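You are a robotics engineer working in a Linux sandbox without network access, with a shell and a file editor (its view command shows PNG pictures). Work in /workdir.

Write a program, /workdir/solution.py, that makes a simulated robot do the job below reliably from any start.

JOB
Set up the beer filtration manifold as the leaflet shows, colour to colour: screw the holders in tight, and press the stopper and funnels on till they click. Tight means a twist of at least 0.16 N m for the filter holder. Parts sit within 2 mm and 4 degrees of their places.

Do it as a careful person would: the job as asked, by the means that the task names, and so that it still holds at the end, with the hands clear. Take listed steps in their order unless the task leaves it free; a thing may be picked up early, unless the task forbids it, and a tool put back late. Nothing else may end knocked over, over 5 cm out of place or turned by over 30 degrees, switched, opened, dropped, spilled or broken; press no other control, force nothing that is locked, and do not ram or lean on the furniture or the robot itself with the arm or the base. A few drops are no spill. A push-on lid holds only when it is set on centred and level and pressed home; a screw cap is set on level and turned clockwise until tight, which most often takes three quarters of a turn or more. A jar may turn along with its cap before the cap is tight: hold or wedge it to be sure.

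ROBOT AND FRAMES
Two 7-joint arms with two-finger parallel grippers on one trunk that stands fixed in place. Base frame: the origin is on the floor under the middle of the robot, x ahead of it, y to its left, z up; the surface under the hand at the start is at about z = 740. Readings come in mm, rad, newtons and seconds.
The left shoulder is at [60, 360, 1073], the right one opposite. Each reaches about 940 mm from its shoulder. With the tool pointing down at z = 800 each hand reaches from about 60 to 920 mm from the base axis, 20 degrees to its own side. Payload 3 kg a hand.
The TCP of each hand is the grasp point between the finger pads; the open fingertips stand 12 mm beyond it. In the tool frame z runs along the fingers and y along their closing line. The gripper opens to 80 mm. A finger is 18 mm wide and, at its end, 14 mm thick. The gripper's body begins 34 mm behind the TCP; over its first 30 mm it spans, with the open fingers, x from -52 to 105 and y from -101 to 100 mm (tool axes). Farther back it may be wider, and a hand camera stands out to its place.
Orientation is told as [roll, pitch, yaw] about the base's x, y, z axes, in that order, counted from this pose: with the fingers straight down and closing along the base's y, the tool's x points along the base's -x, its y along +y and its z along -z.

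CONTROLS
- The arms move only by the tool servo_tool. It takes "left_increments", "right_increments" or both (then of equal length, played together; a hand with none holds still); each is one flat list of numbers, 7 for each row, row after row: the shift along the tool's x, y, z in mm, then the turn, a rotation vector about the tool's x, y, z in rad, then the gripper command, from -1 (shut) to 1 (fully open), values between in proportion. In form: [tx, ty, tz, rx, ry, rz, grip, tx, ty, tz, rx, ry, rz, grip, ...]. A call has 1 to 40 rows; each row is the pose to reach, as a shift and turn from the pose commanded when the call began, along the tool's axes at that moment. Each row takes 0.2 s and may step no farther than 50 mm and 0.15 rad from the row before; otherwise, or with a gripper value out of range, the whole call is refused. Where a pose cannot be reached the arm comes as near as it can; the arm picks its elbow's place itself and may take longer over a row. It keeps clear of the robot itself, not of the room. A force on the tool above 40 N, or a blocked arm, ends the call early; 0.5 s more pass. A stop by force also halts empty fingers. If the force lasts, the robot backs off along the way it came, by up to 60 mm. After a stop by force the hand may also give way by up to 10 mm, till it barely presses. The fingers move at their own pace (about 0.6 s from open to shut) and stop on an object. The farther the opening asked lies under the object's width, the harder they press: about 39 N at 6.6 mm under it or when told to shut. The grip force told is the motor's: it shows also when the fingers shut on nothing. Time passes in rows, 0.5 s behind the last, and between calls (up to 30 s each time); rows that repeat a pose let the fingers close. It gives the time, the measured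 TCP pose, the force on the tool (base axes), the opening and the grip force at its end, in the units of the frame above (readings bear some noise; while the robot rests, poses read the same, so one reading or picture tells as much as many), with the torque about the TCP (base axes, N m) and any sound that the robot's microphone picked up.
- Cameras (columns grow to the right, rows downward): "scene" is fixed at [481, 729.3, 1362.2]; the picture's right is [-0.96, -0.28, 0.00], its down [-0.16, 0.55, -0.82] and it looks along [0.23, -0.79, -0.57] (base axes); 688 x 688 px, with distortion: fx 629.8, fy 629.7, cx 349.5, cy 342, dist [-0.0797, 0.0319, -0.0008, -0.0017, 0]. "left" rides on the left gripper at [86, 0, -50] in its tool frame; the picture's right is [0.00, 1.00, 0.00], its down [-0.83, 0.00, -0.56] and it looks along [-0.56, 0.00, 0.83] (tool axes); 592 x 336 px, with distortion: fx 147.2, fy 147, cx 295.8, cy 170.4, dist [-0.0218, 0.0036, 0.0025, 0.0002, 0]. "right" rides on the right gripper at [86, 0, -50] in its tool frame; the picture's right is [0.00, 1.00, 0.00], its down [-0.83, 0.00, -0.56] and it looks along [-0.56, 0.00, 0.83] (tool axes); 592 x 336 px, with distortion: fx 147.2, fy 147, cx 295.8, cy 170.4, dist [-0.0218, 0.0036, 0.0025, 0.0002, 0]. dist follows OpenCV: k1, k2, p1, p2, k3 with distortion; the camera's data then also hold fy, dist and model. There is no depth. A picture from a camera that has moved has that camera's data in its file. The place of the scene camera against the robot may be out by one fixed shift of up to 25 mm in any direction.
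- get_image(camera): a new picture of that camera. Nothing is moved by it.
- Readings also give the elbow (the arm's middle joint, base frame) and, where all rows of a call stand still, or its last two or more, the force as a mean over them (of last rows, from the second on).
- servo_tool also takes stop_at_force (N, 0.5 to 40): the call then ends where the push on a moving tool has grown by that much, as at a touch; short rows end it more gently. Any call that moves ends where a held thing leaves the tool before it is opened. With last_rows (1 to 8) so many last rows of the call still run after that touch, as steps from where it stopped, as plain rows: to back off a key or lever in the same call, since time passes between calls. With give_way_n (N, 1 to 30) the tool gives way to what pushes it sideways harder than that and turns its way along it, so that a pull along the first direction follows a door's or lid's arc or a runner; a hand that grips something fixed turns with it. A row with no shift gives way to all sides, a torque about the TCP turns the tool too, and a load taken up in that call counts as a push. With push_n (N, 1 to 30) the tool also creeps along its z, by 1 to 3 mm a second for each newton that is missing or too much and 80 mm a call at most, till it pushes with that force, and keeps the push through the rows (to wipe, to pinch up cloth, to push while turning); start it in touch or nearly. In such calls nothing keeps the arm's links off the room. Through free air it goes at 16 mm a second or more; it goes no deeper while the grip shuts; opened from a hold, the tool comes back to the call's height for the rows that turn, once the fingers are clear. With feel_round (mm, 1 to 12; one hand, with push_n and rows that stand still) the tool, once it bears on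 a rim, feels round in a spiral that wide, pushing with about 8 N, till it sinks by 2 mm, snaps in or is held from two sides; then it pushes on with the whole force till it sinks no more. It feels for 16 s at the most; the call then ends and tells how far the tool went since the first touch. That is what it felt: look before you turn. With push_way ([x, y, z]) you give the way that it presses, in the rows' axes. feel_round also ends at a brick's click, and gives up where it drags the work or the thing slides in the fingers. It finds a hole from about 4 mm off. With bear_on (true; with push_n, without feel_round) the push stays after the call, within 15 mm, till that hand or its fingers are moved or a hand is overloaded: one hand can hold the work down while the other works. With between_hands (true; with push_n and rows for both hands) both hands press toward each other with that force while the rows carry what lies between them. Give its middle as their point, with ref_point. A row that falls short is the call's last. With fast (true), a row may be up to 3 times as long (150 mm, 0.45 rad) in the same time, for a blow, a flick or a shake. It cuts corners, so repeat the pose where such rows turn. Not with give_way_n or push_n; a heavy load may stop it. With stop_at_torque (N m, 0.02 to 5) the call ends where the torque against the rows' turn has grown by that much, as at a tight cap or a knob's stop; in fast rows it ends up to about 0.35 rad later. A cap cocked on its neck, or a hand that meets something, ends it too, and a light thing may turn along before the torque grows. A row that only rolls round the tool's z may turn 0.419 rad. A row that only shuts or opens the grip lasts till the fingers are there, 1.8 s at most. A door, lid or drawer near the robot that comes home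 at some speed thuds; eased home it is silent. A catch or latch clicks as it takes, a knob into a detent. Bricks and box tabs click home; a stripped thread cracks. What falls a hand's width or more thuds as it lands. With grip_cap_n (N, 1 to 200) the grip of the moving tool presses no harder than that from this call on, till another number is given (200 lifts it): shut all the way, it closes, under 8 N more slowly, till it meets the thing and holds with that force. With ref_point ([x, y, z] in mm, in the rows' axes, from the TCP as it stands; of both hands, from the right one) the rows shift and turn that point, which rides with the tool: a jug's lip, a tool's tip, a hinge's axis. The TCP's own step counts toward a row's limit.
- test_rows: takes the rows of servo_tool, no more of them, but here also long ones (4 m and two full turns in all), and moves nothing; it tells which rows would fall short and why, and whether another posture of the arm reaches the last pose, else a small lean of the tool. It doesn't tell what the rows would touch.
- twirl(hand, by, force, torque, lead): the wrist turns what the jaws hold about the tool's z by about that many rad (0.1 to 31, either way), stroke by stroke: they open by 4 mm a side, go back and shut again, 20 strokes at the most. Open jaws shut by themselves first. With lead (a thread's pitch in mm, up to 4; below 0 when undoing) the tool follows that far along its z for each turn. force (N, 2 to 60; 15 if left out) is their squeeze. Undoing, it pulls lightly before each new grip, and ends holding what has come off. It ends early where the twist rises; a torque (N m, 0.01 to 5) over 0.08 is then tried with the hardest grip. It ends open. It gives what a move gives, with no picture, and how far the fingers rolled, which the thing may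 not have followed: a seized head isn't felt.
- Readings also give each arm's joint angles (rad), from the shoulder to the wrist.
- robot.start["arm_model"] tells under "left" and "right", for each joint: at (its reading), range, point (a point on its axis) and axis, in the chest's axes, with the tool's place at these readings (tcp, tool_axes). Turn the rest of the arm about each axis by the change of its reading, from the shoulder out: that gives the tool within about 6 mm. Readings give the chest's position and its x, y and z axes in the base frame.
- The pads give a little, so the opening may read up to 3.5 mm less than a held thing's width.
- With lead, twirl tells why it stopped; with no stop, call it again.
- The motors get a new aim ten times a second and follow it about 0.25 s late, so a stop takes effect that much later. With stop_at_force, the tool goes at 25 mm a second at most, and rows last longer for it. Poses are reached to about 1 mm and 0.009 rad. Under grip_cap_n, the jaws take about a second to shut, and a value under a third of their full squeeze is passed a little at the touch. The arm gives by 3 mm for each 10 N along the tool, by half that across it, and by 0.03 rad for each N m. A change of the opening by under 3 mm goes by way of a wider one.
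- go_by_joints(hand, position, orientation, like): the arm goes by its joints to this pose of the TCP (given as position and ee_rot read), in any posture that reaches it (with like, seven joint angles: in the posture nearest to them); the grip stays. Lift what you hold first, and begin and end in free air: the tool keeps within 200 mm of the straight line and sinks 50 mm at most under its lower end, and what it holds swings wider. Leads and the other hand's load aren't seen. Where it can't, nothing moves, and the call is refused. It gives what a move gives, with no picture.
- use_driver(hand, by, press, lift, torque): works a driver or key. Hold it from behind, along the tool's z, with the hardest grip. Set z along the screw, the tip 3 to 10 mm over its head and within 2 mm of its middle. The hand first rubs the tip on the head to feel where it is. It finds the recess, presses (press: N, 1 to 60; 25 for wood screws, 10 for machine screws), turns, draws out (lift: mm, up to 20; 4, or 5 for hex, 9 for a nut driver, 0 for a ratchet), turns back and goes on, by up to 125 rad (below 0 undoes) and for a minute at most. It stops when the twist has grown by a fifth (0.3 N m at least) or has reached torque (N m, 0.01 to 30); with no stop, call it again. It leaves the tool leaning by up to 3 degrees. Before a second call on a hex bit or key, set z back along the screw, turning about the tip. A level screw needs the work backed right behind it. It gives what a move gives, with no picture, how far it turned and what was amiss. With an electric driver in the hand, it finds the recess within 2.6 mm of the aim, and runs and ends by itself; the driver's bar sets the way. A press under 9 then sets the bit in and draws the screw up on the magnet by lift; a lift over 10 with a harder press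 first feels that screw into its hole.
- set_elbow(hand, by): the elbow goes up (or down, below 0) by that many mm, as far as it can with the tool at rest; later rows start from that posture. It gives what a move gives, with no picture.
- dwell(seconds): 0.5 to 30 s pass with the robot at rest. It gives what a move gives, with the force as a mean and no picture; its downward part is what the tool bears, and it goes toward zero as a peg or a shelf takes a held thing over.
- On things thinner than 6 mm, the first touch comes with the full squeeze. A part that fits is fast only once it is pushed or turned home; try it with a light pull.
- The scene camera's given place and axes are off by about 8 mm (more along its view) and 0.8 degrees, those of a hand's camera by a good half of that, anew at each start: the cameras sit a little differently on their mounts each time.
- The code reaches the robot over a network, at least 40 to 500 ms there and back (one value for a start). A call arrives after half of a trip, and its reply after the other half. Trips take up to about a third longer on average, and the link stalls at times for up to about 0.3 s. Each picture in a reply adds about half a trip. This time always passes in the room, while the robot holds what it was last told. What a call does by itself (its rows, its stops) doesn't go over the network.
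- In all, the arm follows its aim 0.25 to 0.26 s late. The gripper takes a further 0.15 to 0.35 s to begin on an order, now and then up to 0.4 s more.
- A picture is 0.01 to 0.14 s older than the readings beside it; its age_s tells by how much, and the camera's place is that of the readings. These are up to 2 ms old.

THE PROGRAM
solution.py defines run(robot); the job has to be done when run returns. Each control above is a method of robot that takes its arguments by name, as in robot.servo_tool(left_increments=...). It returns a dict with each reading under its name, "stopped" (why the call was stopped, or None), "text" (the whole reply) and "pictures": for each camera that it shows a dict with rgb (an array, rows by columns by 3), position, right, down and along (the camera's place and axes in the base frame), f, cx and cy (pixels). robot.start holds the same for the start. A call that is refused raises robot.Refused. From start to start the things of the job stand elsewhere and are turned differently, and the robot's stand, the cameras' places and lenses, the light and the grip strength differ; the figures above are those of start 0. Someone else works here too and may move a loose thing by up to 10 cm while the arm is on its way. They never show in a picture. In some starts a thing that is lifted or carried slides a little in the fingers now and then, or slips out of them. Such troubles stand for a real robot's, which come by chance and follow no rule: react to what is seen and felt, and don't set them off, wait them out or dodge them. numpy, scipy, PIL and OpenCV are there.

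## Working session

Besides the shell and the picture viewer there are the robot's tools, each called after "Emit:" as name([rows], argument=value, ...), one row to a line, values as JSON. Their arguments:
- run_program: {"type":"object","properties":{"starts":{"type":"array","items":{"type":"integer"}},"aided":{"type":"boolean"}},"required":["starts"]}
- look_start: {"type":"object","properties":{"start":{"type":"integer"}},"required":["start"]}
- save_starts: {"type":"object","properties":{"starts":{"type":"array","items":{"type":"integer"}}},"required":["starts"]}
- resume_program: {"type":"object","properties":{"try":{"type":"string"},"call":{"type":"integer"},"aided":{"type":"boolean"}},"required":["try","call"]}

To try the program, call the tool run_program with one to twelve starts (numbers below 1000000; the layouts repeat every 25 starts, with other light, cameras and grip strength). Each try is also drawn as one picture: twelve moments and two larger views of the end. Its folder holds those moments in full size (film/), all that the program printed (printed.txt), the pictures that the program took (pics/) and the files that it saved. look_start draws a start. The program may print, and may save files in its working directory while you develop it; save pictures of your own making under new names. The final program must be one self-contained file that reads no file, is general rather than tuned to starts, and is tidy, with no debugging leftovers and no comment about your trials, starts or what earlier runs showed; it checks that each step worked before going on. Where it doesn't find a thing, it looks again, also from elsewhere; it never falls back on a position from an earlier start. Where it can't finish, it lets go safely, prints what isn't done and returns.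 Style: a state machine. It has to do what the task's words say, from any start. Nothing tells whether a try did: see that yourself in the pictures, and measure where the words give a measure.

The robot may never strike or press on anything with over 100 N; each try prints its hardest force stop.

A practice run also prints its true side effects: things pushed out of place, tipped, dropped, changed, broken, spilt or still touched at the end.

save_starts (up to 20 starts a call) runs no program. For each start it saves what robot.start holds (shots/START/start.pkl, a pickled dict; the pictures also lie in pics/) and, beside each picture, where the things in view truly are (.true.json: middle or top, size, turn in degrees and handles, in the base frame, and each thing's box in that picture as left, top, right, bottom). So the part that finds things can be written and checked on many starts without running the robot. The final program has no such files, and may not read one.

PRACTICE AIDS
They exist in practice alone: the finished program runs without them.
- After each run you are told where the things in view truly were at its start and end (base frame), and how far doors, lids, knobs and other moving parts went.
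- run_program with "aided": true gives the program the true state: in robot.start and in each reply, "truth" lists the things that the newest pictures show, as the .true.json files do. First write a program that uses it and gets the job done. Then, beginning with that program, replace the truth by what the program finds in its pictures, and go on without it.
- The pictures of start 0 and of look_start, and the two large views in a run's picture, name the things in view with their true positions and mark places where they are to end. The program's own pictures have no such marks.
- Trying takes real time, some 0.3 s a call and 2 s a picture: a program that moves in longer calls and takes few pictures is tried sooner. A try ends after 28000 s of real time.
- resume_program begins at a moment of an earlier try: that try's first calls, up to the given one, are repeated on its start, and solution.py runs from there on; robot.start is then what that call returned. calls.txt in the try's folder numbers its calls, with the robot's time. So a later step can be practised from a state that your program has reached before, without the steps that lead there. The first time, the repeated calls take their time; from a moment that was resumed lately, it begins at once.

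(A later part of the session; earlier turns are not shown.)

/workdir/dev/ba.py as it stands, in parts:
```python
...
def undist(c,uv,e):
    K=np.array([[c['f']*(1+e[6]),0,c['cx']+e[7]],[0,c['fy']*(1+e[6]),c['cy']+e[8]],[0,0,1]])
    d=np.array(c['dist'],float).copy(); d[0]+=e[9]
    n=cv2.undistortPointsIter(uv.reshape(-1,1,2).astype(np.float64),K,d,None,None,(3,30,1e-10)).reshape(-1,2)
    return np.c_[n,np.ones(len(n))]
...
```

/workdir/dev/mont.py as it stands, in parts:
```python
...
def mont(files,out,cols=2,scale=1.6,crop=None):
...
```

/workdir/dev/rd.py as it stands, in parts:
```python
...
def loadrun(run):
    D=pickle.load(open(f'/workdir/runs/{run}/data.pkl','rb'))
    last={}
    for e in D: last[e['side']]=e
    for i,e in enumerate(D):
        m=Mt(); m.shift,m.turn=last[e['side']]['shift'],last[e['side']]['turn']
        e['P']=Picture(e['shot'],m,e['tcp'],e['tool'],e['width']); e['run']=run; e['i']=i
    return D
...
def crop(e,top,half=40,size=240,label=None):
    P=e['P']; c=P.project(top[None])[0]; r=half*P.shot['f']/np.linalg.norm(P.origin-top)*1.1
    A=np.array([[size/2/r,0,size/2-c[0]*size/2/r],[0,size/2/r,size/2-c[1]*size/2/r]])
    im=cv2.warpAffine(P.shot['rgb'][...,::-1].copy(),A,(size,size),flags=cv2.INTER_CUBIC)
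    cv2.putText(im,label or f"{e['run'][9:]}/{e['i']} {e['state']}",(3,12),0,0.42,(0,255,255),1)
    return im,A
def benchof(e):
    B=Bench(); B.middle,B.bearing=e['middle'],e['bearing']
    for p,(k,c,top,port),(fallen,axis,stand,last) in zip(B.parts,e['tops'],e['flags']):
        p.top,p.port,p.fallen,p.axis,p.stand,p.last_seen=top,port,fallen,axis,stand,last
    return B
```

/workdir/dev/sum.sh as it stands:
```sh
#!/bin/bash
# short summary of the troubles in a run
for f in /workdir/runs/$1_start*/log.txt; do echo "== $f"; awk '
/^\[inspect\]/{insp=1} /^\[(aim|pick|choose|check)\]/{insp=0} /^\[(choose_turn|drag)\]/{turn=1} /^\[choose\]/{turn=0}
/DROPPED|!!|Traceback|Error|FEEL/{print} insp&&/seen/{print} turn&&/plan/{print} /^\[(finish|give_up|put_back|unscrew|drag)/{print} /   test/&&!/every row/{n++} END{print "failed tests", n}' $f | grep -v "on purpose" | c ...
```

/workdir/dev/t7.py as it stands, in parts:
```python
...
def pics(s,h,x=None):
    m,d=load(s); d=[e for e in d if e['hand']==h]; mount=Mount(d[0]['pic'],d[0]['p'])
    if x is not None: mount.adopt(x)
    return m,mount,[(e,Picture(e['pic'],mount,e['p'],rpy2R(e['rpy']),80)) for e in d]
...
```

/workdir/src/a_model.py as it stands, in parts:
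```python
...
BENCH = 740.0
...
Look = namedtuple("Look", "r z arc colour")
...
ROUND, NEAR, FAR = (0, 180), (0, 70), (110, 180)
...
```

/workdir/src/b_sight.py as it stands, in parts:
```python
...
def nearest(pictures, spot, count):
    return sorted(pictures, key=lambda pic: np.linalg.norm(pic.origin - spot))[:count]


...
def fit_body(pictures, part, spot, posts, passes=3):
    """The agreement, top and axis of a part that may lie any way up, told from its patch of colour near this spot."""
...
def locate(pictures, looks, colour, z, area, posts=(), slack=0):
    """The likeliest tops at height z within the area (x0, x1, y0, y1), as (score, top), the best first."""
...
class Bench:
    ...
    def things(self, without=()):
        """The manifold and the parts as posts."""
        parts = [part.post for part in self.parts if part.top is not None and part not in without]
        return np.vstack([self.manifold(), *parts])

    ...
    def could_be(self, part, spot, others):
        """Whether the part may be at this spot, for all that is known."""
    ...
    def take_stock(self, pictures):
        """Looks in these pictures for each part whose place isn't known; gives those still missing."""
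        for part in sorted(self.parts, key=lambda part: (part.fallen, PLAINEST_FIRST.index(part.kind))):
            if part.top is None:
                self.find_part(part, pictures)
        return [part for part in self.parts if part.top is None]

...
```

```bash
cd /workdir; dev/sum.sh 039 170 | grep -v "^failed" | awk '/^==/{n=0} n++<30' | head -120
```

```text
== /workdir/runs/039_start1/log.txt
   DROPPED blue holder 0.22 [478.3 328.6 884.9] ([505.0, 298.0, 769.0], 0)
   seen blue holder 0.66 at [339.9 350.6 775.7] [[-0.3, -0.77, 0.56]] true-d [ 8.1 19.4] top-d 17.3 tilt 59 [348.0, 370.0, 761.0] cd [-1.1 -1.6  1.9]
   plan blue holder left c11.0 pick [344.5 362.2 771.3] y-1.95 t-0.00 place [384.7   5.1 771.3] y-0.79 t-0.00
   seen blue holder 0.57 at [386.3  -9.1 775.6] [[0.47, -0.68, 0.56]] true-d [-11.3  17.1] top-d 19.4 tilt 59 [375.0, 8.0, 760.0] cd [ 0.4 -1.4  2.8]
   plan blue holder left c21.3 pick [380.3  -0.4 770.8] y-0.97 t0.49 place [413.6  41.1 774.5] y-0.79 t-0.49
   seen blue holder 0.88 at [414.5  39.1 786.2] [[0.0, 0.0, 1.0]] true-d [-0.5 -0.1] top-d -0.2 tilt 0 [414.0, 39.0, 763.0] cd [0.5 0.1 0.2]
   DROPPED red holder 0.31 [506.7 185.8 905.6] ([512.0, 229.0, 763.0], 90)
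   seen red holder 0.71 at [509.6 251.7 762.8] [[-0.13, 0.99, -0.02]] true-d [  2.4 -22.7] top-d 29.2 tilt 90 [512.0, 229.0, 763.0] cd [ 0.6 -0.1  0.2]
   plan red holder left c24.6 pick [511.5 237.2 767.1] y-1.44 t-0.08 place [376.4  13.3 769.9] y-0.79 t0.48
   seen red holder 0.59 at [371.5  30.5 774.2] [[-0.5, 0.69, 0.52]] true-d [ 12.5 -16.5] top-d 25.8 tilt 59 [384.0, 14.0, 760.0] cd [-1.   0.6  2.3]
   plan red holder left c23.0 pick [377.9  21.7 769.9] y-0.94 t-0.51 place [381.5  38.6 774.5] y-0.63 t0.51
   seen red holder 0.88 at [378.5  39.5 786.1] [[0.0, 0.0, 1.0]] true-d [-0.5  0.5] top-d -0.1 tilt 0 [378.0, 40.0, 763.0] cd [ 0.5 -0.5  0.1]
   DROPPED stopper 0.10 [421.3 -67.9 884.9] ([421.0, -68.0, 755.0], 0)
   seen stopper 0.79 at [421.3 -68.1 769.6] [[0.0, 0.0, 1.0]] true-d [-0.3  0.1] top-d 0.4 tilt 0 [421.0, -68.0, 755.0] cd [ 0.3 -0.1 -0.4]
   !! Trouble the right arm was stopped: stopped in row 2 (right hand): the force on the tool passed its limit at 40 N (the readings are from after the stop); the command
   DROPPED blue funnel 0.03 [400.7 145.1 944.6] ([400.0, 145.0, 779.0], 0)
   !! Stuck not found: blue funnel
[give_up] t1454 #630 blue funnel blue right
== /workdir/runs/039_start14/log.txt
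   DROPPED blue holder 0.25 [680.5 286.9 884.5] ([718.0, 260.0, 769.0], 0)
   seen blue holder 0.49 at [409.3 372.8 763.2] [[-0.72, 0.7, -0.01]] true-d [ 16.7 -14.8] top-d 31.8 tilt 89 [426.0, 358.0, 763.0] cd [-0.3 -1.3  0.4]
   plan blue funnel left c0.8 pick [420. 318. 813.] y0.00 t0.00 place [480.1 140.1 813. ] y-0.31 t0.00
   plan blue funnel left c0.9 pick [414.2 311.6 813. ] y0.00 t0.00 place [480.1 140.1 813. ] y-0.31 t0.00
   plan blue holder left c36.3 pick [418.4 363.9 766.6] y-0.77 t-0.59 place [411.2 293.3 773.2] y1.26 t0.99
   seen blue holder 0.87 at [410.3 289.4 786.1] [[0.0, 0.0, 1.0]] true-d [-0.3 -0.4] top-d -0.1 tilt 0 [410.0, 289.0, 763.0] cd [0.3 0.4 0.1]
   DROPPED red holder 0.54 [660.5  67.2 904.5] ([660.0, 67.0, 763.0], 0)
   !! Stuck not found: red holder
[give_up] t697 #329 red holder red right
== /workdir/runs/039_start15/log.txt
   DROPPED blue holder 0.30 [721.6 354.2 884.1] ([781.0, 344.0, 769.0], 0)
   !! Stuck not found: blue holder
[give_up] t282 #168 blue holder blue right
== /workdir/runs/039_start19/log.txt
   DROPPED blue holder 0.61 [611.6 279.2 883.3] ([610.0, 277.0, 763.0], 0)
   seen blue holder 0.79 at [609.8 276.7 786.2] [[-0.0, 0.0, 1.0]] true-d [0.2 0.3] top-d -0.2 tilt 0 [610.0, 277.0, 763.0] cd [-0.2 -0.3  0.2]
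   DROPPED red holder 0.51 [606.5 162.8 905.7] ([610.0, 185.0, 817.0], 0)
   seen red holder 0.65 at [557.4  95.2 774.6] [[-0.28, -0.81, 0.52]] true-d [ 4.6 18.8] top-d 22.4 tilt 59 [562.0, 114.0, 761.0] cd [ 1.9 -0.3  1.6]
   plan red holder left c6.7 pick [562.6 110.  800. ] y-1.57 t0.00 place [495.  128.1 800. ] y-1.57 t0.00
[drag] t525 #252 red holder  left
   seen red holder 0.69 at [570.6  93.4 779.7] [[-0.01, -0.75, 0.66]] true-d [ 0.4 20.6] top-d 15.3 tilt 59 [571.0, 114.0, 760.0] cd [-0.1 -3.4  4.4]
   plan red holder right c7.2 pick [570.9 107.2 802.4] y1.26 t0.00 place [521.4 156.7 802.4] y1.26 t0.00
[drag] t618 #305 red holder  left
   seen red holder 0.65 at [548.9 100.3 775.1] [[-0.4, -0.74, 0.54]] true-d [ 8.1 18.7] top-d 24.9 tilt 59 [557.0, 119.0, 760.0] cd [ 1.2 -1.8  2.6]
   plan red holder left c6.7 pick [556.4 113.8 800.1] y1.10 t0.00 place [506.9 163.3 800.1] y1.10 t0.00
[drag] t717 #356 red holder  left
   seen red holder 0.67 at [542.8 106.7 775.5] [[-0.43, -0.71, 0.55]] true-d [10.2 17.3] top-d 24.5 tilt 59 [553.0, 124.0, 760.0] cd [-0.4 -0.9  2.8]
   plan red holder left c3.2 pick [550.6 119.9 800.3] y0.00 t0.00 place [483.  138.  800.3] y0.00 t0.00
[drag] t809 #403 red holder  left
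   seen red holder 0.66 at [492.9 121.1 763.7] [[-0.98, -0.18, 0.02]] true-d [23.1  3.9] top-d 23.3 tilt 90 [516.0, 125.0, 763.0] cd [-0.5  0.3  0.2]
   plan red holder left c39.9 pick [504.4 123.2 765.6] y-2.96 t0.97 place [477.9 150.1 774.4] y-0.16 t-0.57
   seen red holder 0.82 at [481.1 155.6 786.1] [[0.0, 0.0, 1.0]] true-d [-0.1  0.4] top-d -0.1 tilt 0 [481.0, 156.0, 763.0] cd [ 0.1 -0.4  0.1]
   DROPPED stopper 0.36 [531.6 341.2 905.8] ([533.0, 341.0, 755.0], 0)
   seen stopper 0.82 at [532.6 341.1 769.5] [[0.0, 0.0, 1.0]] true-d [ 0.4 -0.1] top-d 0.5 tilt 0 [533.0, 341.0, 755.0] cd [-0.4  0.1 -0.5]
   DROPPED blue funnel 0.06 [570.4  61.1 945.2] ([456.0, 62.0, 779.0], 0)
   seen blue funnel 0.63 at [455.8  62.3 818.6] [[0.0, 0.0, 1.0]] true-d [ 0.2 -0.3] top-d -0.6 tilt 0 [456.0, 62.0, 779.0] cd [-0.2  0.3  0.6]
   !! Trouble the red funnel isn't where it was
   DROPPED red funnel 0.61 [530.2  80.1 947.5] ([530.0, 81.0, 779.0], 0)
   seen red funnel 0.68 at [530.   80.7 818.7] [[0.0, 0.0, 1.0]] true-d [-0.   0.3] top-d -0.7 tilt 0 [530.0, 81.0, 779.0] cd [ 0.  -0.3  0.7]
[finish] t1837 #907 red funnel red left
== /workdir/runs/039_start22/log.txt
   DROPPED blue holder 0.65 [551.3 280.7 883.2] ([520.0, 251.0, 761.0], 59)
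   seen blue holder 0.64 at [509.8 233.5 776.1] [[-0.41, -0.71, 0.57]] true-d [10.2 17.5] top-d 22.9 tilt 59 [520.0, 251.0, 761.0] cd [-0.9 -1.1  2. ]
   plan blue holder left c1.4 pick [517.3 246.7 800.6] y-0.16 t0.00 place [510.8 270.8 800.6] y-0.16 t0.00
[drag] t216 #108 blue holder  left
   seen blue holder 0.63 at [506.1 325.5 774.6] [[-0.51, 0.67, 0.53]] true-d [ 12.9 -15.5] top-d 21.4 tilt 59 [519.0, 310.0, 761.0] cd [-1.1  0.   1.4]
   plan blue holder left c8.1 pick [514.  315.1 770.6] y-0.92 t0.10 place [493.5 300.1 770.6] y0.00 t0.10
   seen blue holder 0.59 at [480.2 300.2 774.8] [[-0.84, 0.06, 0.53]] true-d [20.8 -1.2] top-d 20.2 tilt 59 [501.0, 299.0, 760.0] cd [-1.4 -0.1  2.5]
   plan blue holder left c25.8 pick [491.7 299.4 770.6] y-0.07 t-0.30 place [467.4 269.7 774.1] y-0.16 t0.70
   seen blue holder 0.74 at [463.4 269.4 786.4] [[0.0, 0.0, 1.0]] true-d [-0.4 -0.4] top-d -0.4 tilt 0 [463.0, 269.0, 763.0] cd [0.4 0.4 0.4]
   DROPPED red holder 0.34 [578.1 252.1 904. ] ([560.0, 185.0, 817.0], 0)
   seen red holder 0.73 at [600.  331.8 740.9] [[-0.0, -0.0, -1.0]] true-d [1.  1.2] top-d 45.1 tilt 180 [601.0, 333.0, 763.0] cd [-1.  -1.2  0.9]
   plan red holder left c43.5 pick [600.9 329.1 765.7] y-1.26 t0.79 place [ 428.7 -119.   769.7] y-0.79 t-0.59
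   seen red holder 0.67 at [ 433.3 -121.3  774.9] [[0.61, -0.58, 0.54]] true-d [-14.3  14.3] top-d 25.1 tilt 59 [419.0, -107.0, 761.0] cd [ 0.2 -1.   1.6]
   plan red holder right c20.6 pick [ 425.5 -113.9  770.4] y-0.76 t0.50 place [427.8 -90.4 774.5] y0.31 t-0.50
   seen red holder 0.84 at [430.  -89.6 785.7] [[0.0, 0.0, 1.0]] true-d [-0.  -0.4] top-d 0.3 tilt 0 [430.0, -90.0, 763.0] cd [ 0.   0.4 -0.3]
   DROPPED stopper 0.18 [652.4 133.1 886. ] ([652.0, 133.0, 755.0], 0)
   seen stopper 0.85 at [652.3 133.  769.4] [[0.0, 0.0, 1.0]] true-d [-0.3 -0. ] top-d 0.6 tilt 0 [652.0, 133.0, 755.0] cd [ 0.3  0.  -0.6]
   DROPPED blue funnel 0.12 [434.5 357.4 945.3] ([388.0, 253.0, 768.0], 91)
   seen blue funnel 0.78 at [373.2 218.2 768.3] [[-0.4, -0.92, 0.0]] true-d [14.8 34.8] top-d 39.7 tilt 91 [388.0, 253.0, 768.0] cd [0.6 1.  0.2]
   plan blue funnel left c30.3 pick [378.8 231.2 771.1] y-1.98 t0.78 place [427.1 330.2 803.8] y0.00 t-0.78
   seen blue funnel 0.63 at [430.4 329.4 818.7] [[0.0, 0.0, 1.0]] true-d [0.6 0.6] top-d -0.7 tilt 0 [431.0, 330.0, 779.0] cd [-0.6 -0.6  0.7]
   DROPPED red funnel 0.69 [525.5  10.2 944.7] ([425.0, 48.0, 768.0], 91)
   seen red funnel 0.77 at [387.6  58.1 767.9] [[-0.96, 0.28, -0.0]] true-d [ 37.4 -10.1] top-d 40.1 tilt 91 [425.0, 48.0, 768.0] cd [ 0. -1.  0.]
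   plan red funnel right c35.1 pick [401.2  54.1 770.8] y2.85 t0.79 place [427.2  58.9 803.8] y0.47 t-0.79
   seen red funnel 0.74 at [430.3  58.8 818.4] [[0.0, 0.0, 1.0]] true-d [0.7 0.2] top-d -0.4 tilt 0 [431.0, 59.0, 779.0] cd [-0.7 -0.2  0.4]
[finish] t1916 #761 red funnel red left
== /workdir/runs/039_start7/log.txt
   DROPPED blue holder 0.26 [640.8 238.1 884.3] ([599.0, 216.0, 761.0], 59)
   seen blue holder 0.66 at [614.4 202.8 775.5] [[0.61, -0.57, 0.55]] true-d [-15.4  13.2] top-d 22.5 tilt 59 [599.0, 216.0, 761.0] cd [ 1.3 -0.1  1.8]
   plan blue holder left c32.6 pick [606.3 210.3 770.9] y-0.75 t0.39 place [513.  200.4 774.3] y-0.16 t-0.59
   !! Trouble the fingers met something round the blue holder
   seen blue holder 0.68 at [613.7 202.6 775.8] [[0.61, -0.56, 0.56]] true-d [-14.7  13.4] top-d 22.2 tilt 59 [599.0, 216.0, 761.0] cd [ 0.8 -0.5  1.9]
   plan blue holder left c30.3 pick [605.7 210.  771.1] y-0.75 t0.39 place [513.  200.4 774.3] y-0.16 t-0.59
   seen blue holder 0.43 at [441.2 225.1 744.7] [[-0.0, -0.0, -1.0]] true-d [-10.2   0.9] top-d 41.3 tilt 180 [431.0, 226.0, 763.0] cd [10.2 -0.9  4.7]
   plan blue holder left c25.4 pick [444.  224.7 769.5] y-0.16 t0.79 place [514.  230.1 769.7] y0.00 t-0.59
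   !! Trouble the blue holder can't be made out
   seen blue holder 0.06 at [507.6 248.2 799.5] [[0.4, 0.14, 0.91]] true-d [-63.6  13.8] top-d -3.5 tilt 59 [444.0, 262.0, 761.0] cd [ 54.4 -16.9  17.7]
   seen blue holder 0.63 at [427.  273.2 776.7] [[-0.68, 0.44, 0.59]] true-d [ 17.  -11.2] top-d 19.3 tilt 59 [444.0, 262.0, 761.0] cd [-1.4  1.   2.2]
   plan blue holder left c8.7 pick [437.9 266.1 771.8] y-0.58 t0.20 place [509.5 230.1 771.8] y0.00 t0.20
   seen blue holder 0.62 at [496.8 230.9 775.5] [[-0.83, 0.04, 0.55]] true-d [21.2 -0.9] top-d 19.5 tilt 59 [518.0, 230.0, 760.0] cd [-2.   0.   2.7]
   plan blue holder left c16.4 pick [507.4 230.4 770.7] y-0.05 t-0.49 place [517.1 229.8 774.5] y-0.16 t0.49
   seen blue holder 0.84 at [514.3 230.3 786.2] [[0.0, 0.0, 1.0]] true-d [-0.3 -0.3] top-d -0.2 tilt 0 [514.0, 230.0, 763.0] cd [0.3 0.3 0.2]
   DROPPED red holder 0.34 [658.7  99.8 904.7] ([677.0, 126.0, 761.0], 59)
   seen red holder 0.69 at [686.6 143.9 776. ] [[0.38, 0.73, 0.57]] true-d [ -9.6 -17.9] top-d 22.0 tilt 59 [677.0, 126.0, 761.0] cd [0.8 1.2 2. ]
   plan red holder left c31.8 pick [681.2 133.6 771.4] y-2.05 t-0.18 place [517.8 199.2 773.8] y-0.31 t0.78
   seen red holder 0.82 at [516.  200.2 786.3] [[0.1, 0.0, 1.0]] true-d [-0.  -0.2] top-d -0.3 tilt 0 [516.0, 200.0, 763.0] cd [-2.3  0.2  0.4]
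   FEEL ['the left tool went since the first touch: [-0.9, 0.8, -10.0]', 'stopped in row 2 (left hand): it sank and bears again, or is held from two sides; the commanded 
   DROPPED stopper 0.66 [542.4 -33.3 885. ] ([543.0, -33.0, 755.0], 0)
   seen stopper 0.69 at [543.  -32.6 769.3] [[0.0, 0.0, 1.0]] true-d [-0.  -0.4] top-d 0.7 tilt 0 [543.0, -33.0, 755.0] cd [ 0.   0.4 -0.7]
   DROPPED blue funnel 0.19 [439.5 287.8 944.4] ([440.0, 288.0, 779.0], 0)
   !! Stuck not found: blue funnel
[give_up] t1747 #683 blue funnel blue right
```

```bash
cd /workdir/dev && cat > w7.py <<'EOF'
from rd import *
run,idx,true=sys.argv[1],int(sys.argv[2]),np.array(eval(sys.argv[3]),float)
D=loadrun(run); k=max(i for i,e in enumerate(D) if e['state']!='search'); es=D[k+1:]; B=benchof(es[0]); pics=[e['P'] for e in es]
part=B.parts[idx]; print(part,part.top,part.fallen,part.last_seen,len(pics))
others=B.things(); kind=part.kind; area=(*B.AREA[:2],B.middle[1]-580,B.middle[1]+580)
for n in (2,3,4,6,14,len(pics)):
    P=pics[:n]
    c=locate(P,[Look(4,0,ROUND,part.colour)],None,BENCH+25,area,others,8)[:4]
    print(n,'patch',[(round(s,2),t[:2]) for s,t in c])
    for s,t in c[:3]: print('    body',B.could_be(part,t,others),fit_body(nearest(P,t,5),part,t,others))
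    c=locate(P,kind.looks,part.colour,BENCH+(kind.rest+kind.height)/2,area,others,4)[:3]
    print(n,'looks',[(round(s,2),t[:2],B.could_be(part,t,others)) for s,t in c])
B=benchof(es[0]); part=B.parts[idx]
for n in range(2,len(pics)+1):
    B.take_stock(pics[:n]); print(n,part.top,[r[:2] for r in part.ruled_out])
    if part.top is not None or n>6: break
mont([crop(e,true,70,200)[0] for e in es[:6]],f'{sys.argv[4]}.png',6,1)
EOF
for a in "039_start1 7 [400,145,779] a" "039_start7 7 [440,288,779] b" "039_start14 1 [660,67,763] c"; do OMP_NUM_THREADS=1 python w7.py $a 2>&1 | sed 's/np.float64//g;s/array//g;s/np.//g' | cut -c1-200; done; python -c "
import cv2,numpy as np
cv2.imwrite('a.png',np.vstack([cv2.imread(n+'.png') for n in 'abc']))"
```

```text
blue funnel None True [400.7 145.1 944.6] 22
2 patch [((0.91), ([412.  , 135.82])), ((0.55), ([384.  , 159.82])), ((0.53), ([752.  , 167.82])), ((0.28), ([420.  , 171.82]))]
    body True ((0.1592659650749888), ([470.23, 150.78, 770.42]), ([0.99, 0.15, 0.03]))
    body True ((0.15871322262290175), ([474.36, 154.51, 771.91]), ([1.  , 0.07, 0.05]))
    body True ((0.1197032061128832), ([662.73, 141.42, 813.02]), ([-0.89,  0.01,  0.46]))
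2 looks []
3 patch [((0.85), ([412.  , 135.82])), ((0.55), ([384.  , 159.82])), ((0.53), ([752.  , 167.82])), ((0.21), ([376.  , 123.82]))]
    body True ((0.1235209731519549), ([470.31, 113.3 , 805.61]), ([ 0.75, -0.39,  0.54]))
    body True ((0.13029331714485134), ([359.42, 164.62, 821.44]), ([-0.46,  0.22,  0.86]))
    body True ((0.14530444857078179), ([656.53, 139.42, 798.92]), ([-0.9 , -0.1 ,  0.43]))
3 looks [((0.65), ([400.  , 143.82]), True_)]
4 patch [((0.66), ([412.  , 135.82])), ((0.53), ([752.  , 167.82])), ((0.42), ([384.  , 159.82])), ((0.28), ([420.  , 171.82]))]
    body True ((0.1632953652079649), ([399.38, 145.15, 818.17]), ([-0.01, -0.  ,  1.  ]))
    body True ((0.14530444857078179), ([656.53, 139.42, 798.92]), ([-0.9 , -0.1 ,  0.43]))
    body True ((0.15773875088004458), ([400.92, 146.92, 818.7 ]), ([0.01, 0.02, 1.  ]))
4 looks [((0.61), ([400.  , 143.82]), True_)]
6 patch [((0.59), ([416.  , 143.82])), ((0.42), ([380.  , 159.82])), ((0.41), ([756.  , 171.82])), ((0.3), ([384.  , 123.82]))]
    body True ((0.2143402425572009), ([399.12, 144.91, 818.1 ]), ([0., 0., 1.]))
    body True ((0.26337930029912765), ([398.92, 145.15, 818.4 ]), ([0.  , 0.01, 1.  ]))
    body True ((0.11399564704632915), ([631.5 , 168.72, 798.5 ]), ([-0.9 , -0.06,  0.43]))
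6 looks [((0.73), ([400.  , 143.82]), True_)]
14 patch [((0.51), ([412.  , 143.82])), ((0.4), ([380.  , 163.82])), ((0.29), ([380.  , 123.82])), ((0.15), ([416.  , 107.82]))]
    body True ((0.2104899443225659), ([399.28, 144.78, 818.07]), ([0., 0., 1.]))
    body True ((0.2602125050315989), ([398.31, 146.26, 818.49]), ([-0.02,  0.01,  1.  ]))
    body True ((0.20491026594061948), ([399.34, 145.31, 818.14]), ([-0., -0.,  1.]))
14 looks [((0.76), ([400.  , 143.82]), True_)]
22 patch [((0.39), ([412.  , 143.82])), ((0.32), ([384.  , 167.82])), ((0.22), ([376.  , 131.82])), ((0.21), ([420.  , 179.82]))]
    body True ((0.16322266333724958), ([399.63, 144.28, 818.09]), ([0., 0., 1.]))
    body True ((0.17615788532098267), ([399.71, 144.58, 818.02]), ([-0.,  0.,  1.]))
    body True ((0.18508069591063672), ([399.08, 144.54, 818.06]), ([-0., -0.,  1.]))
22 looks [((0.74), ([400.  , 143.82]), True_)]
2 None [([412.  , 135.82]), ([384.  , 159.82]), ([752.  , 167.82]), ([420.  , 171.82]), ([376.  , 123.82])]
3 None [([412.  , 135.82]), ([384.  , 159.82]), ([752.  , 167.82]), ([420.  , 171.82]), ([376.  , 123.82]), ([412.  , 135.82]), ([384.  , 159.82]), ([752.  , 167.82]), ([376.  , 123.82]), ([420.  , 17
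4 None [([412.  , 135.82]), ([384.  , 159.82]), ([752.  , 167.82]), ([420.  , 171.82]), ([376.  , 123.82]), ([412.  , 135.82]), ([384.  , 159.82]), ([752.  , 167.82]), ([376.  , 123.82]), ([420.  , 17
5 None [([412.  , 135.82]), ([384.  , 159.82]), ([752.  , 167.82]), ([420.  , 171.82]), ([376.  , 123.82]), ([412.  , 135.82]), ([384.  , 159.82]), ([752.  , 167.82]), ([376.  , 123.82]), ([420.  , 17
6 None [([412.  , 135.82]), ([384.  , 159.82]), ([752.  , 167.82]), ([420.  , 171.82]), ([376.  , 123.82]), ([412.  , 135.82]), ([384.  , 159.82]), ([752.  , 167.82]), ([376.  , 123.82]), ([420.  , 17
7 None [([412.  , 135.82]), ([384.  , 159.82]), ([752.  , 167.82]), ([420.  , 171.82]), ([376.  , 123.82]), ([412.  , 135.82]), ([384.  , 159.82]), ([752.  , 167.82]), ([376.  , 123.82]), ([420.  , 17
blue funnel None True [439.5 287.8 944.5] 22
2 patch [((0.87), ([452.  , 281.89])), ((0.47), ([416.  , 289.89])), ((0.37), ([444.  , 317.89])), ((0.18), ([428.  , 253.89]))]
    body True ((0.1501964545275859), ([512.37, 279.43, 766.92]), ([ 0.99, -0.11, -0.02]))
    body True ((0.15587004350572364), ([502.38, 281.41, 765.83]), ([ 0.97, -0.1 , -0.23]))
    body True ((0.15070566961524895), ([504.25, 282.4 , 766.11]), ([ 0.98, -0.07, -0.17]))
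2 looks []
3 patch [((0.85), ([452.  , 285.89])), ((0.5), ([416.  , 293.89])), ((0.23), ([428.  , 257.89])), ((0.14), ([440.  , 321.89]))]
    body True ((0.13671599374732288), ([399.51, 296.84, 822.2 ]), ([-0.45,  0.1 ,  0.89]))
    body True ((0.13684821881683068), ([398.13, 298.6 , 821.57]), ([-0.48,  0.14,  0.87]))
    body True ((0.12242917573257414), ([394.85, 289.61, 821.37]), ([-0.51,  0.06,  0.86]))
3 looks [((0.58), ([440.  , 285.89]), True_)]
4 patch [((0.67), ([456.  , 293.89])), ((0.4), ([420.  , 293.89])), ((0.26), ([444.  , 257.89]))]
    body True ((0.08640242414998459), ([514.92, 265.53, 796.29]), ([ 0.85, -0.34,  0.39]))
    body True ((0.15313449613667593), ([439.  , 289.13, 818.15]), ([-0.01,  0.  ,  1.  ]))
    body True ((0.15723609903546354), ([439.14, 288.36, 818.22]), ([-0.01,  0.01,  1.  ]))
4 looks [((0.57), ([440.  , 285.89]), True_)]
6 patch [((0.65), ([452.  , 285.89])), ((0.42), ([424.  , 309.89])), ((0.25), ([416.  , 273.89])), ((0.2), ([460.  , 321.89]))]
    body True ((0.1613995519593548), ([439.07, 287.38, 818.15]), ([-0.,  0.,  1.]))
    body True ((0.1515796040325377), ([438.91, 287.45, 818.29]), ([-0.01,  0.  ,  1.  ]))
    body True ((0.18512539878544895), ([439.94, 288.35, 818.4 ]), ([0.01, 0.01, 1.  ]))
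6 looks [((0.56), ([440.  , 285.89]), True_)]
14 patch [((0.63), ([452.  , 285.89])), ((0.41), ([424.  , 309.89])), ((0.24), ([416.  , 273.89])), ((0.2), ([460.  , 321.89]))]
    body True ((0.1613995519593548), ([439.07, 287.38, 818.15]), ([-0.,  0.,  1.]))
    body True ((0.1515796040325377), ([438.91, 287.45, 818.29]), ([-0.01,  0.  ,  1.  ]))
    body True ((0.18512539878544895), ([439.94, 288.35, 818.4 ]), ([0.01, 0.01, 1.  ]))
14 looks [((0.58), ([440.  , 285.89]), True_)]
22 patch [((0.54), ([452.  , 281.89])), ((0.39), ([428.  , 309.89])), ((0.27), ([464.  , 317.89])), ((0.23), ([416.  , 273.89]))]
    body True ((0.08944917364364677), ([504.27, 291.3 , 766.16]), ([ 0.99,  0.01, -0.16]))
    body True ((0.1528417960622515), ([440.55, 286.77, 818.32]), ([ 0.01, -0.01,  1.  ]))
    body True ((0.1883918377205169), ([439.6 , 287.79, 818.1 ]), ([-0., -0.,  1.]))
22 looks [((0.6), ([440.  , 285.89]), True_)]
2 None [([452.  , 281.89]), ([416.  , 289.89]), ([444.  , 317.89]), ([428.  , 253.89])]
3 None [([452.  , 281.89]), ([416.  , 289.89]), ([444.  , 317.89]), ([428.  , 253.89]), ([452.  , 285.89]), ([416.  , 293.89]), ([428.  , 257.89]), ([440.  , 321.89])]
4 None [([452.  , 281.89]), ([416.  , 289.89]), ([444.  , 317.89]), ([428.  , 253.89]), ([452.  , 285.89]), ([416.  , 293.89]), ([428.  , 257.89]), ([440.  , 321.89]), ([444.  , 257.89])]
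5 None [([452.  , 281.89]), ([416.  , 289.89]), ([444.  , 317.89]), ([428.  , 253.89]), ([452.  , 285.89]), ([416.  , 293.89]), ([428.  , 257.89]), ([440.  , 321.89]), ([444.  , 257.89])]
6 None [([452.  , 281.89]), ([416.  , 289.89]), ([444.  , 317.89]), ([428.  , 253.89]), ([452.  , 285.89]), ([416.  , 293.89]), ([428.  , 257.89]), ([440.  , 321.89]), ([444.  , 257.89]), ([424.  , 30
7 None [([452.  , 281.89]), ([416.  , 289.89]), ([444.  , 317.89]), ([428.  , 253.89]), ([452.  , 285.89]), ([416.  , 293.89]), ([428.  , 257.89]), ([440.  , 321.89]), ([444.  , 257.89]), ([424.  , 30
red holder None True [660.5  67.2 904.5] 22
2 patch [((0.68), ([ 768.  , -110.02]))]
    body True ((0.21014751963827677), ([777.75, -77.22, 778.29]), ([-0.23,  0.75,  0.62]))
2 looks [((0.23), ([ 768.  , -126.02]), True_)]
3 patch [((0.69), ([ 772.  , -110.02]))]
    body True ((0.17801883887211167), ([780.83, -79.56, 777.08]), ([-0.21,  0.78,  0.59]))
3 looks [((0.24), ([ 768.  , -126.02]), True_)]
4 patch [((0.57), ([ 768.  , -110.02]))]
    body True ((0.1590974967461815), ([781.47, -79.36, 778.73]), ([-0.14,  0.77,  0.62]))
4 looks [((0.19), ([ 772.  , -126.02]), True_)]
6 patch [((0.61), ([ 768.  , -110.02])), ((0.37), ([660.  ,  89.98]))]
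    body True ((0.16107393950751014), ([781.97, -79.51, 779.86]), ([-0.2 ,  0.71,  0.67]))
    body True ((0.24730380604620544), ([660.61,  67.27, 786.67]), ([0.  , 0.04, 1.  ]))
6 looks [((0.21), ([ 772.  , -126.02]), True_)]
14 patch [((0.53), ([652.  ,  89.98])), ((0.43), ([ 772.  , -106.02])), ((0.19), ([684.  ,  69.98])), ((0.13), ([652.  ,  41.98]))]
    body True ((0.2411450004164935), ([660.2 ,  66.41, 786.87]), ([-0.09, -0.  ,  1.  ]))
    body True ((0.13759183278991904), ([776.15, -74.07, 776.02]), ([-0.08,  0.82,  0.57]))
    body True ((0.24900450976049313), ([658.36,  68.22, 786.64]), ([-0.05,  0.01,  1.  ]))
14 looks [((0.13), ([ 772.  , -126.02]), True_)]
22 patch [((0.61), ([652.  ,  89.98])), ((0.34), ([ 768.  , -102.02])), ((0.28), ([680.  ,  65.98])), ((0.16), ([652.  ,  41.98]))]
    body True ((0.2411450004164935), ([660.2 ,  66.41, 786.87]), ([-0.09, -0.  ,  1.  ]))
    body True ((0.10665630707672574), ([772.87, -71.44, 773.84]), ([-0.16,  0.86,  0.49]))
    body True ((0.3599783379475764), ([659.3 ,  68.64, 786.13]), ([-0.,  0.,  1.]))
22 looks []
2 [ 768.   -126.02  789.  ] [([ 768.  , -110.02])]
```

```bash
cd /workdir && grep -n -B22 -A14 "passed its limit" runs/039_start1/log.txt | cut -c1-220 | head -60
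```

```text
620-      #505 picture 69
621-      #506 t1154 servo r n1  p[ 381.9 -188.4  787. ] r[0.0, 0.0, 0.316] F[ 0.5 -0.3 -0.5] w59.1   
622-      #507 t1154 servo r n1  p[ 382.  -188.4  787.1] r[0.0, 0.0, 0.316] F[ 0.3  0.8 -0.1] w59.1   
623-      #508 t1155 servo r n1  p[ 381.5 -187.6  787.3] r[0.0, 0.0, 0.316] F[ 0.4 -0.9 -0.3] w59.1   
624-      #509 t1158 servo r n12 {'stop_at_force': 5} p[ 381.7 -187.7  764.7] r[0.0, 0.0, 0.316] F[-0.7  0.1  1. ] w59.1   [0.4, 0.3, 0.0, 2.8, -0.2, 0.1, 0.3]
625-      #510 t1161 servo r n3 {'grip_cap_n': 14} p[ 381.5 -187.2  764.6] r[0.0, 0.0, 0.316] F[-0.2 -0.4 -0.8] w43.7   
626-   seen gasket 0.73 at [ 382.4 -187.5  758. ]  true-d [-0.4  0.5] top-d 2.0 tilt 4 [382.0, -187.0, 756.0] cd [ 0.4 -0.5 -0.5]
627-[lift] t1161 #510 gasket red right
628-      #511 t1163 servo r n8 {'stop_at_force': 10} p[ 381.2 -187.3  793.3] r[0.0, 0.0, 0.316] F[ 1.  -0.8  0.3] w43.7   
629-[carry] t1163 #511 gasket red right
630-      #512 t1166 servo r n11  p[ 381.6 -187.8  885.7] r[0.0, 0.0, 0.316] F[-0.4  0.7 -0.5] w43.7   [0.3, -0.2, 0.2, 2.8, 0.1, 0.5, 0.1]
631-      #513 t1170 servo r n17  p[510.7 -54.6 884.5] r[0.0, 0.0, 0.316] F[-0.6 -0.3 -0.2] w43.3   [0.4, 0.3, 0.2, 2.2, -0.1, 0.6, 0.4]
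632-      #514 t1171 servo r n1  p[509.9 -55.8 870.8] r[0.0, 0.0, 0.307] F[ 0.   0.  -0.2] w43.3   
633-[insert] t1171 #514 gasket red right
634-      #515 t1173 servo r n6 {'stop_at_force': 4} p[509.4 -55.4 860.6] r[0.0, 0.0, 0.307] F[-0.5  0.4  0.1] w43.3   
635-      #516 t1177 servo r n19 {'stop_at_force': 5} p[509.8 -55.7 853.1] r[0.0, 0.0, 0.307] F[-0.3  0.3  1.4] w43.3 stopped in row 15 (right hand): FORCE  [0.4, 0.3, 0.2, 2.2, -0.1, 0.6, 0.4]
636-      #517 t1178 servo r n3  p[509.8 -55.7 853.1] r[0.0, 0.0, 0.307] F[-1.   0.4 -0.6] w59.6   
637-      #518 t1181 servo r n7  p[509.6 -55.5 874.2] r[0.0, 0.0, 0.307] F[-0.1  0.1  0.8] w59.6   
638-[choose] t1181 #518 gasket red right
639-[check] t1181 #518 gasket red right
640-      #519 t1183 servo r n3  p[509.6 -55.5 874.1] r[0.0, 0.0, 0.307] F[1.  1.7 0.8] w38.3   
641-      #520 t1190 servo r n31 {'stop_at_force': 5} p[509.4 -55.5 857.3] r[0.0, 0.0, 0.307] F[-0.1  0.   0.3] w38.3 stopped in row 28 (right hand): FORCE  [0.4, 0.3, 0.2, 2.2, -0.1, 0.6, 0.4]
642:      #521 t1190 servo r n7  p[509.4 -55.8 857.3] r[0.0, 0.0, 0.307] F[0.6 0.  0.4] w38.6 stopped in row 2 (right hand): the force on the tool passed its limit at 40 N (the readings are from after the  
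643:   !! Trouble the right arm was stopped: stopped in row 2 (right hand): the force on the tool passed its limit at 40 N (the readings are from after the stop); the commanded pose is now the measured one
644-   pat gasket 0.3 true-d [ 0.  -0.8] top-d 0.0 tilt 0
645-[recover] t1190 #521 gasket red right
646-      #523 t1193 servo r n3  p[509.3 -55.6 857.3] r[0.0, 0.0, 0.307] F[0.3 0.6 1.3] w46.6   
647-      #524 t1195 servo r n6  p[508.8 -54.9 878. ] r[0.0, 0.0, 0.307] F[-1.1  0.1 -0.6] w46.6   
648-[choose] t1195 #524 gasket red right
649-[check] t1195 #524 gasket red right
650-      #525 t1197 servo r n3  p[508.9 -54.9 877.8] r[0.0, 0.0, 0.307] F[ 1.1  0.7 -0.4] w37.8   
651-      #526 t1198 servo r n1  p[510.5 -55.6 872.9] r[0.0, 0.0, 0.318] F[-0.1  0.2  0. ] w37.8   
652-      #527 t1199 servo r n1  p[510.4 -55.6 873. ] r[0.0, 0.0, 0.307] F[0.3 0.  1.1] w37.8   
653-      #528 t1205 servo r n29 {'stop_at_force': 5} p[509.7 -55.5 857.6] r[0.0, 0.0, 0.307] F[-1.   0.1 -0.4] w37.8 stopped in row 26 (right hand): FORCE  [0.4, 0.3, 0.2, 2.2, -0.1, 0.6, 0.4]
654-      #529 t1207 servo r n7  p[510.1 -55.8 877.1] r[0.0, 0.0, 0.307] F[ 1.1  0.3 -0.2] w37.8   
655-   pat gasket 0.6 true-d [ 0.  -0.8] top-d 0.0 tilt 0
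656-[choose] t1207 #529 gasket red right
657-   plan blue funnel left c2.4 pick [396.  147.8 813. ] y-0.31 t0.00 place [509.9 134.8 906. ] y-0.16 t0.00
```

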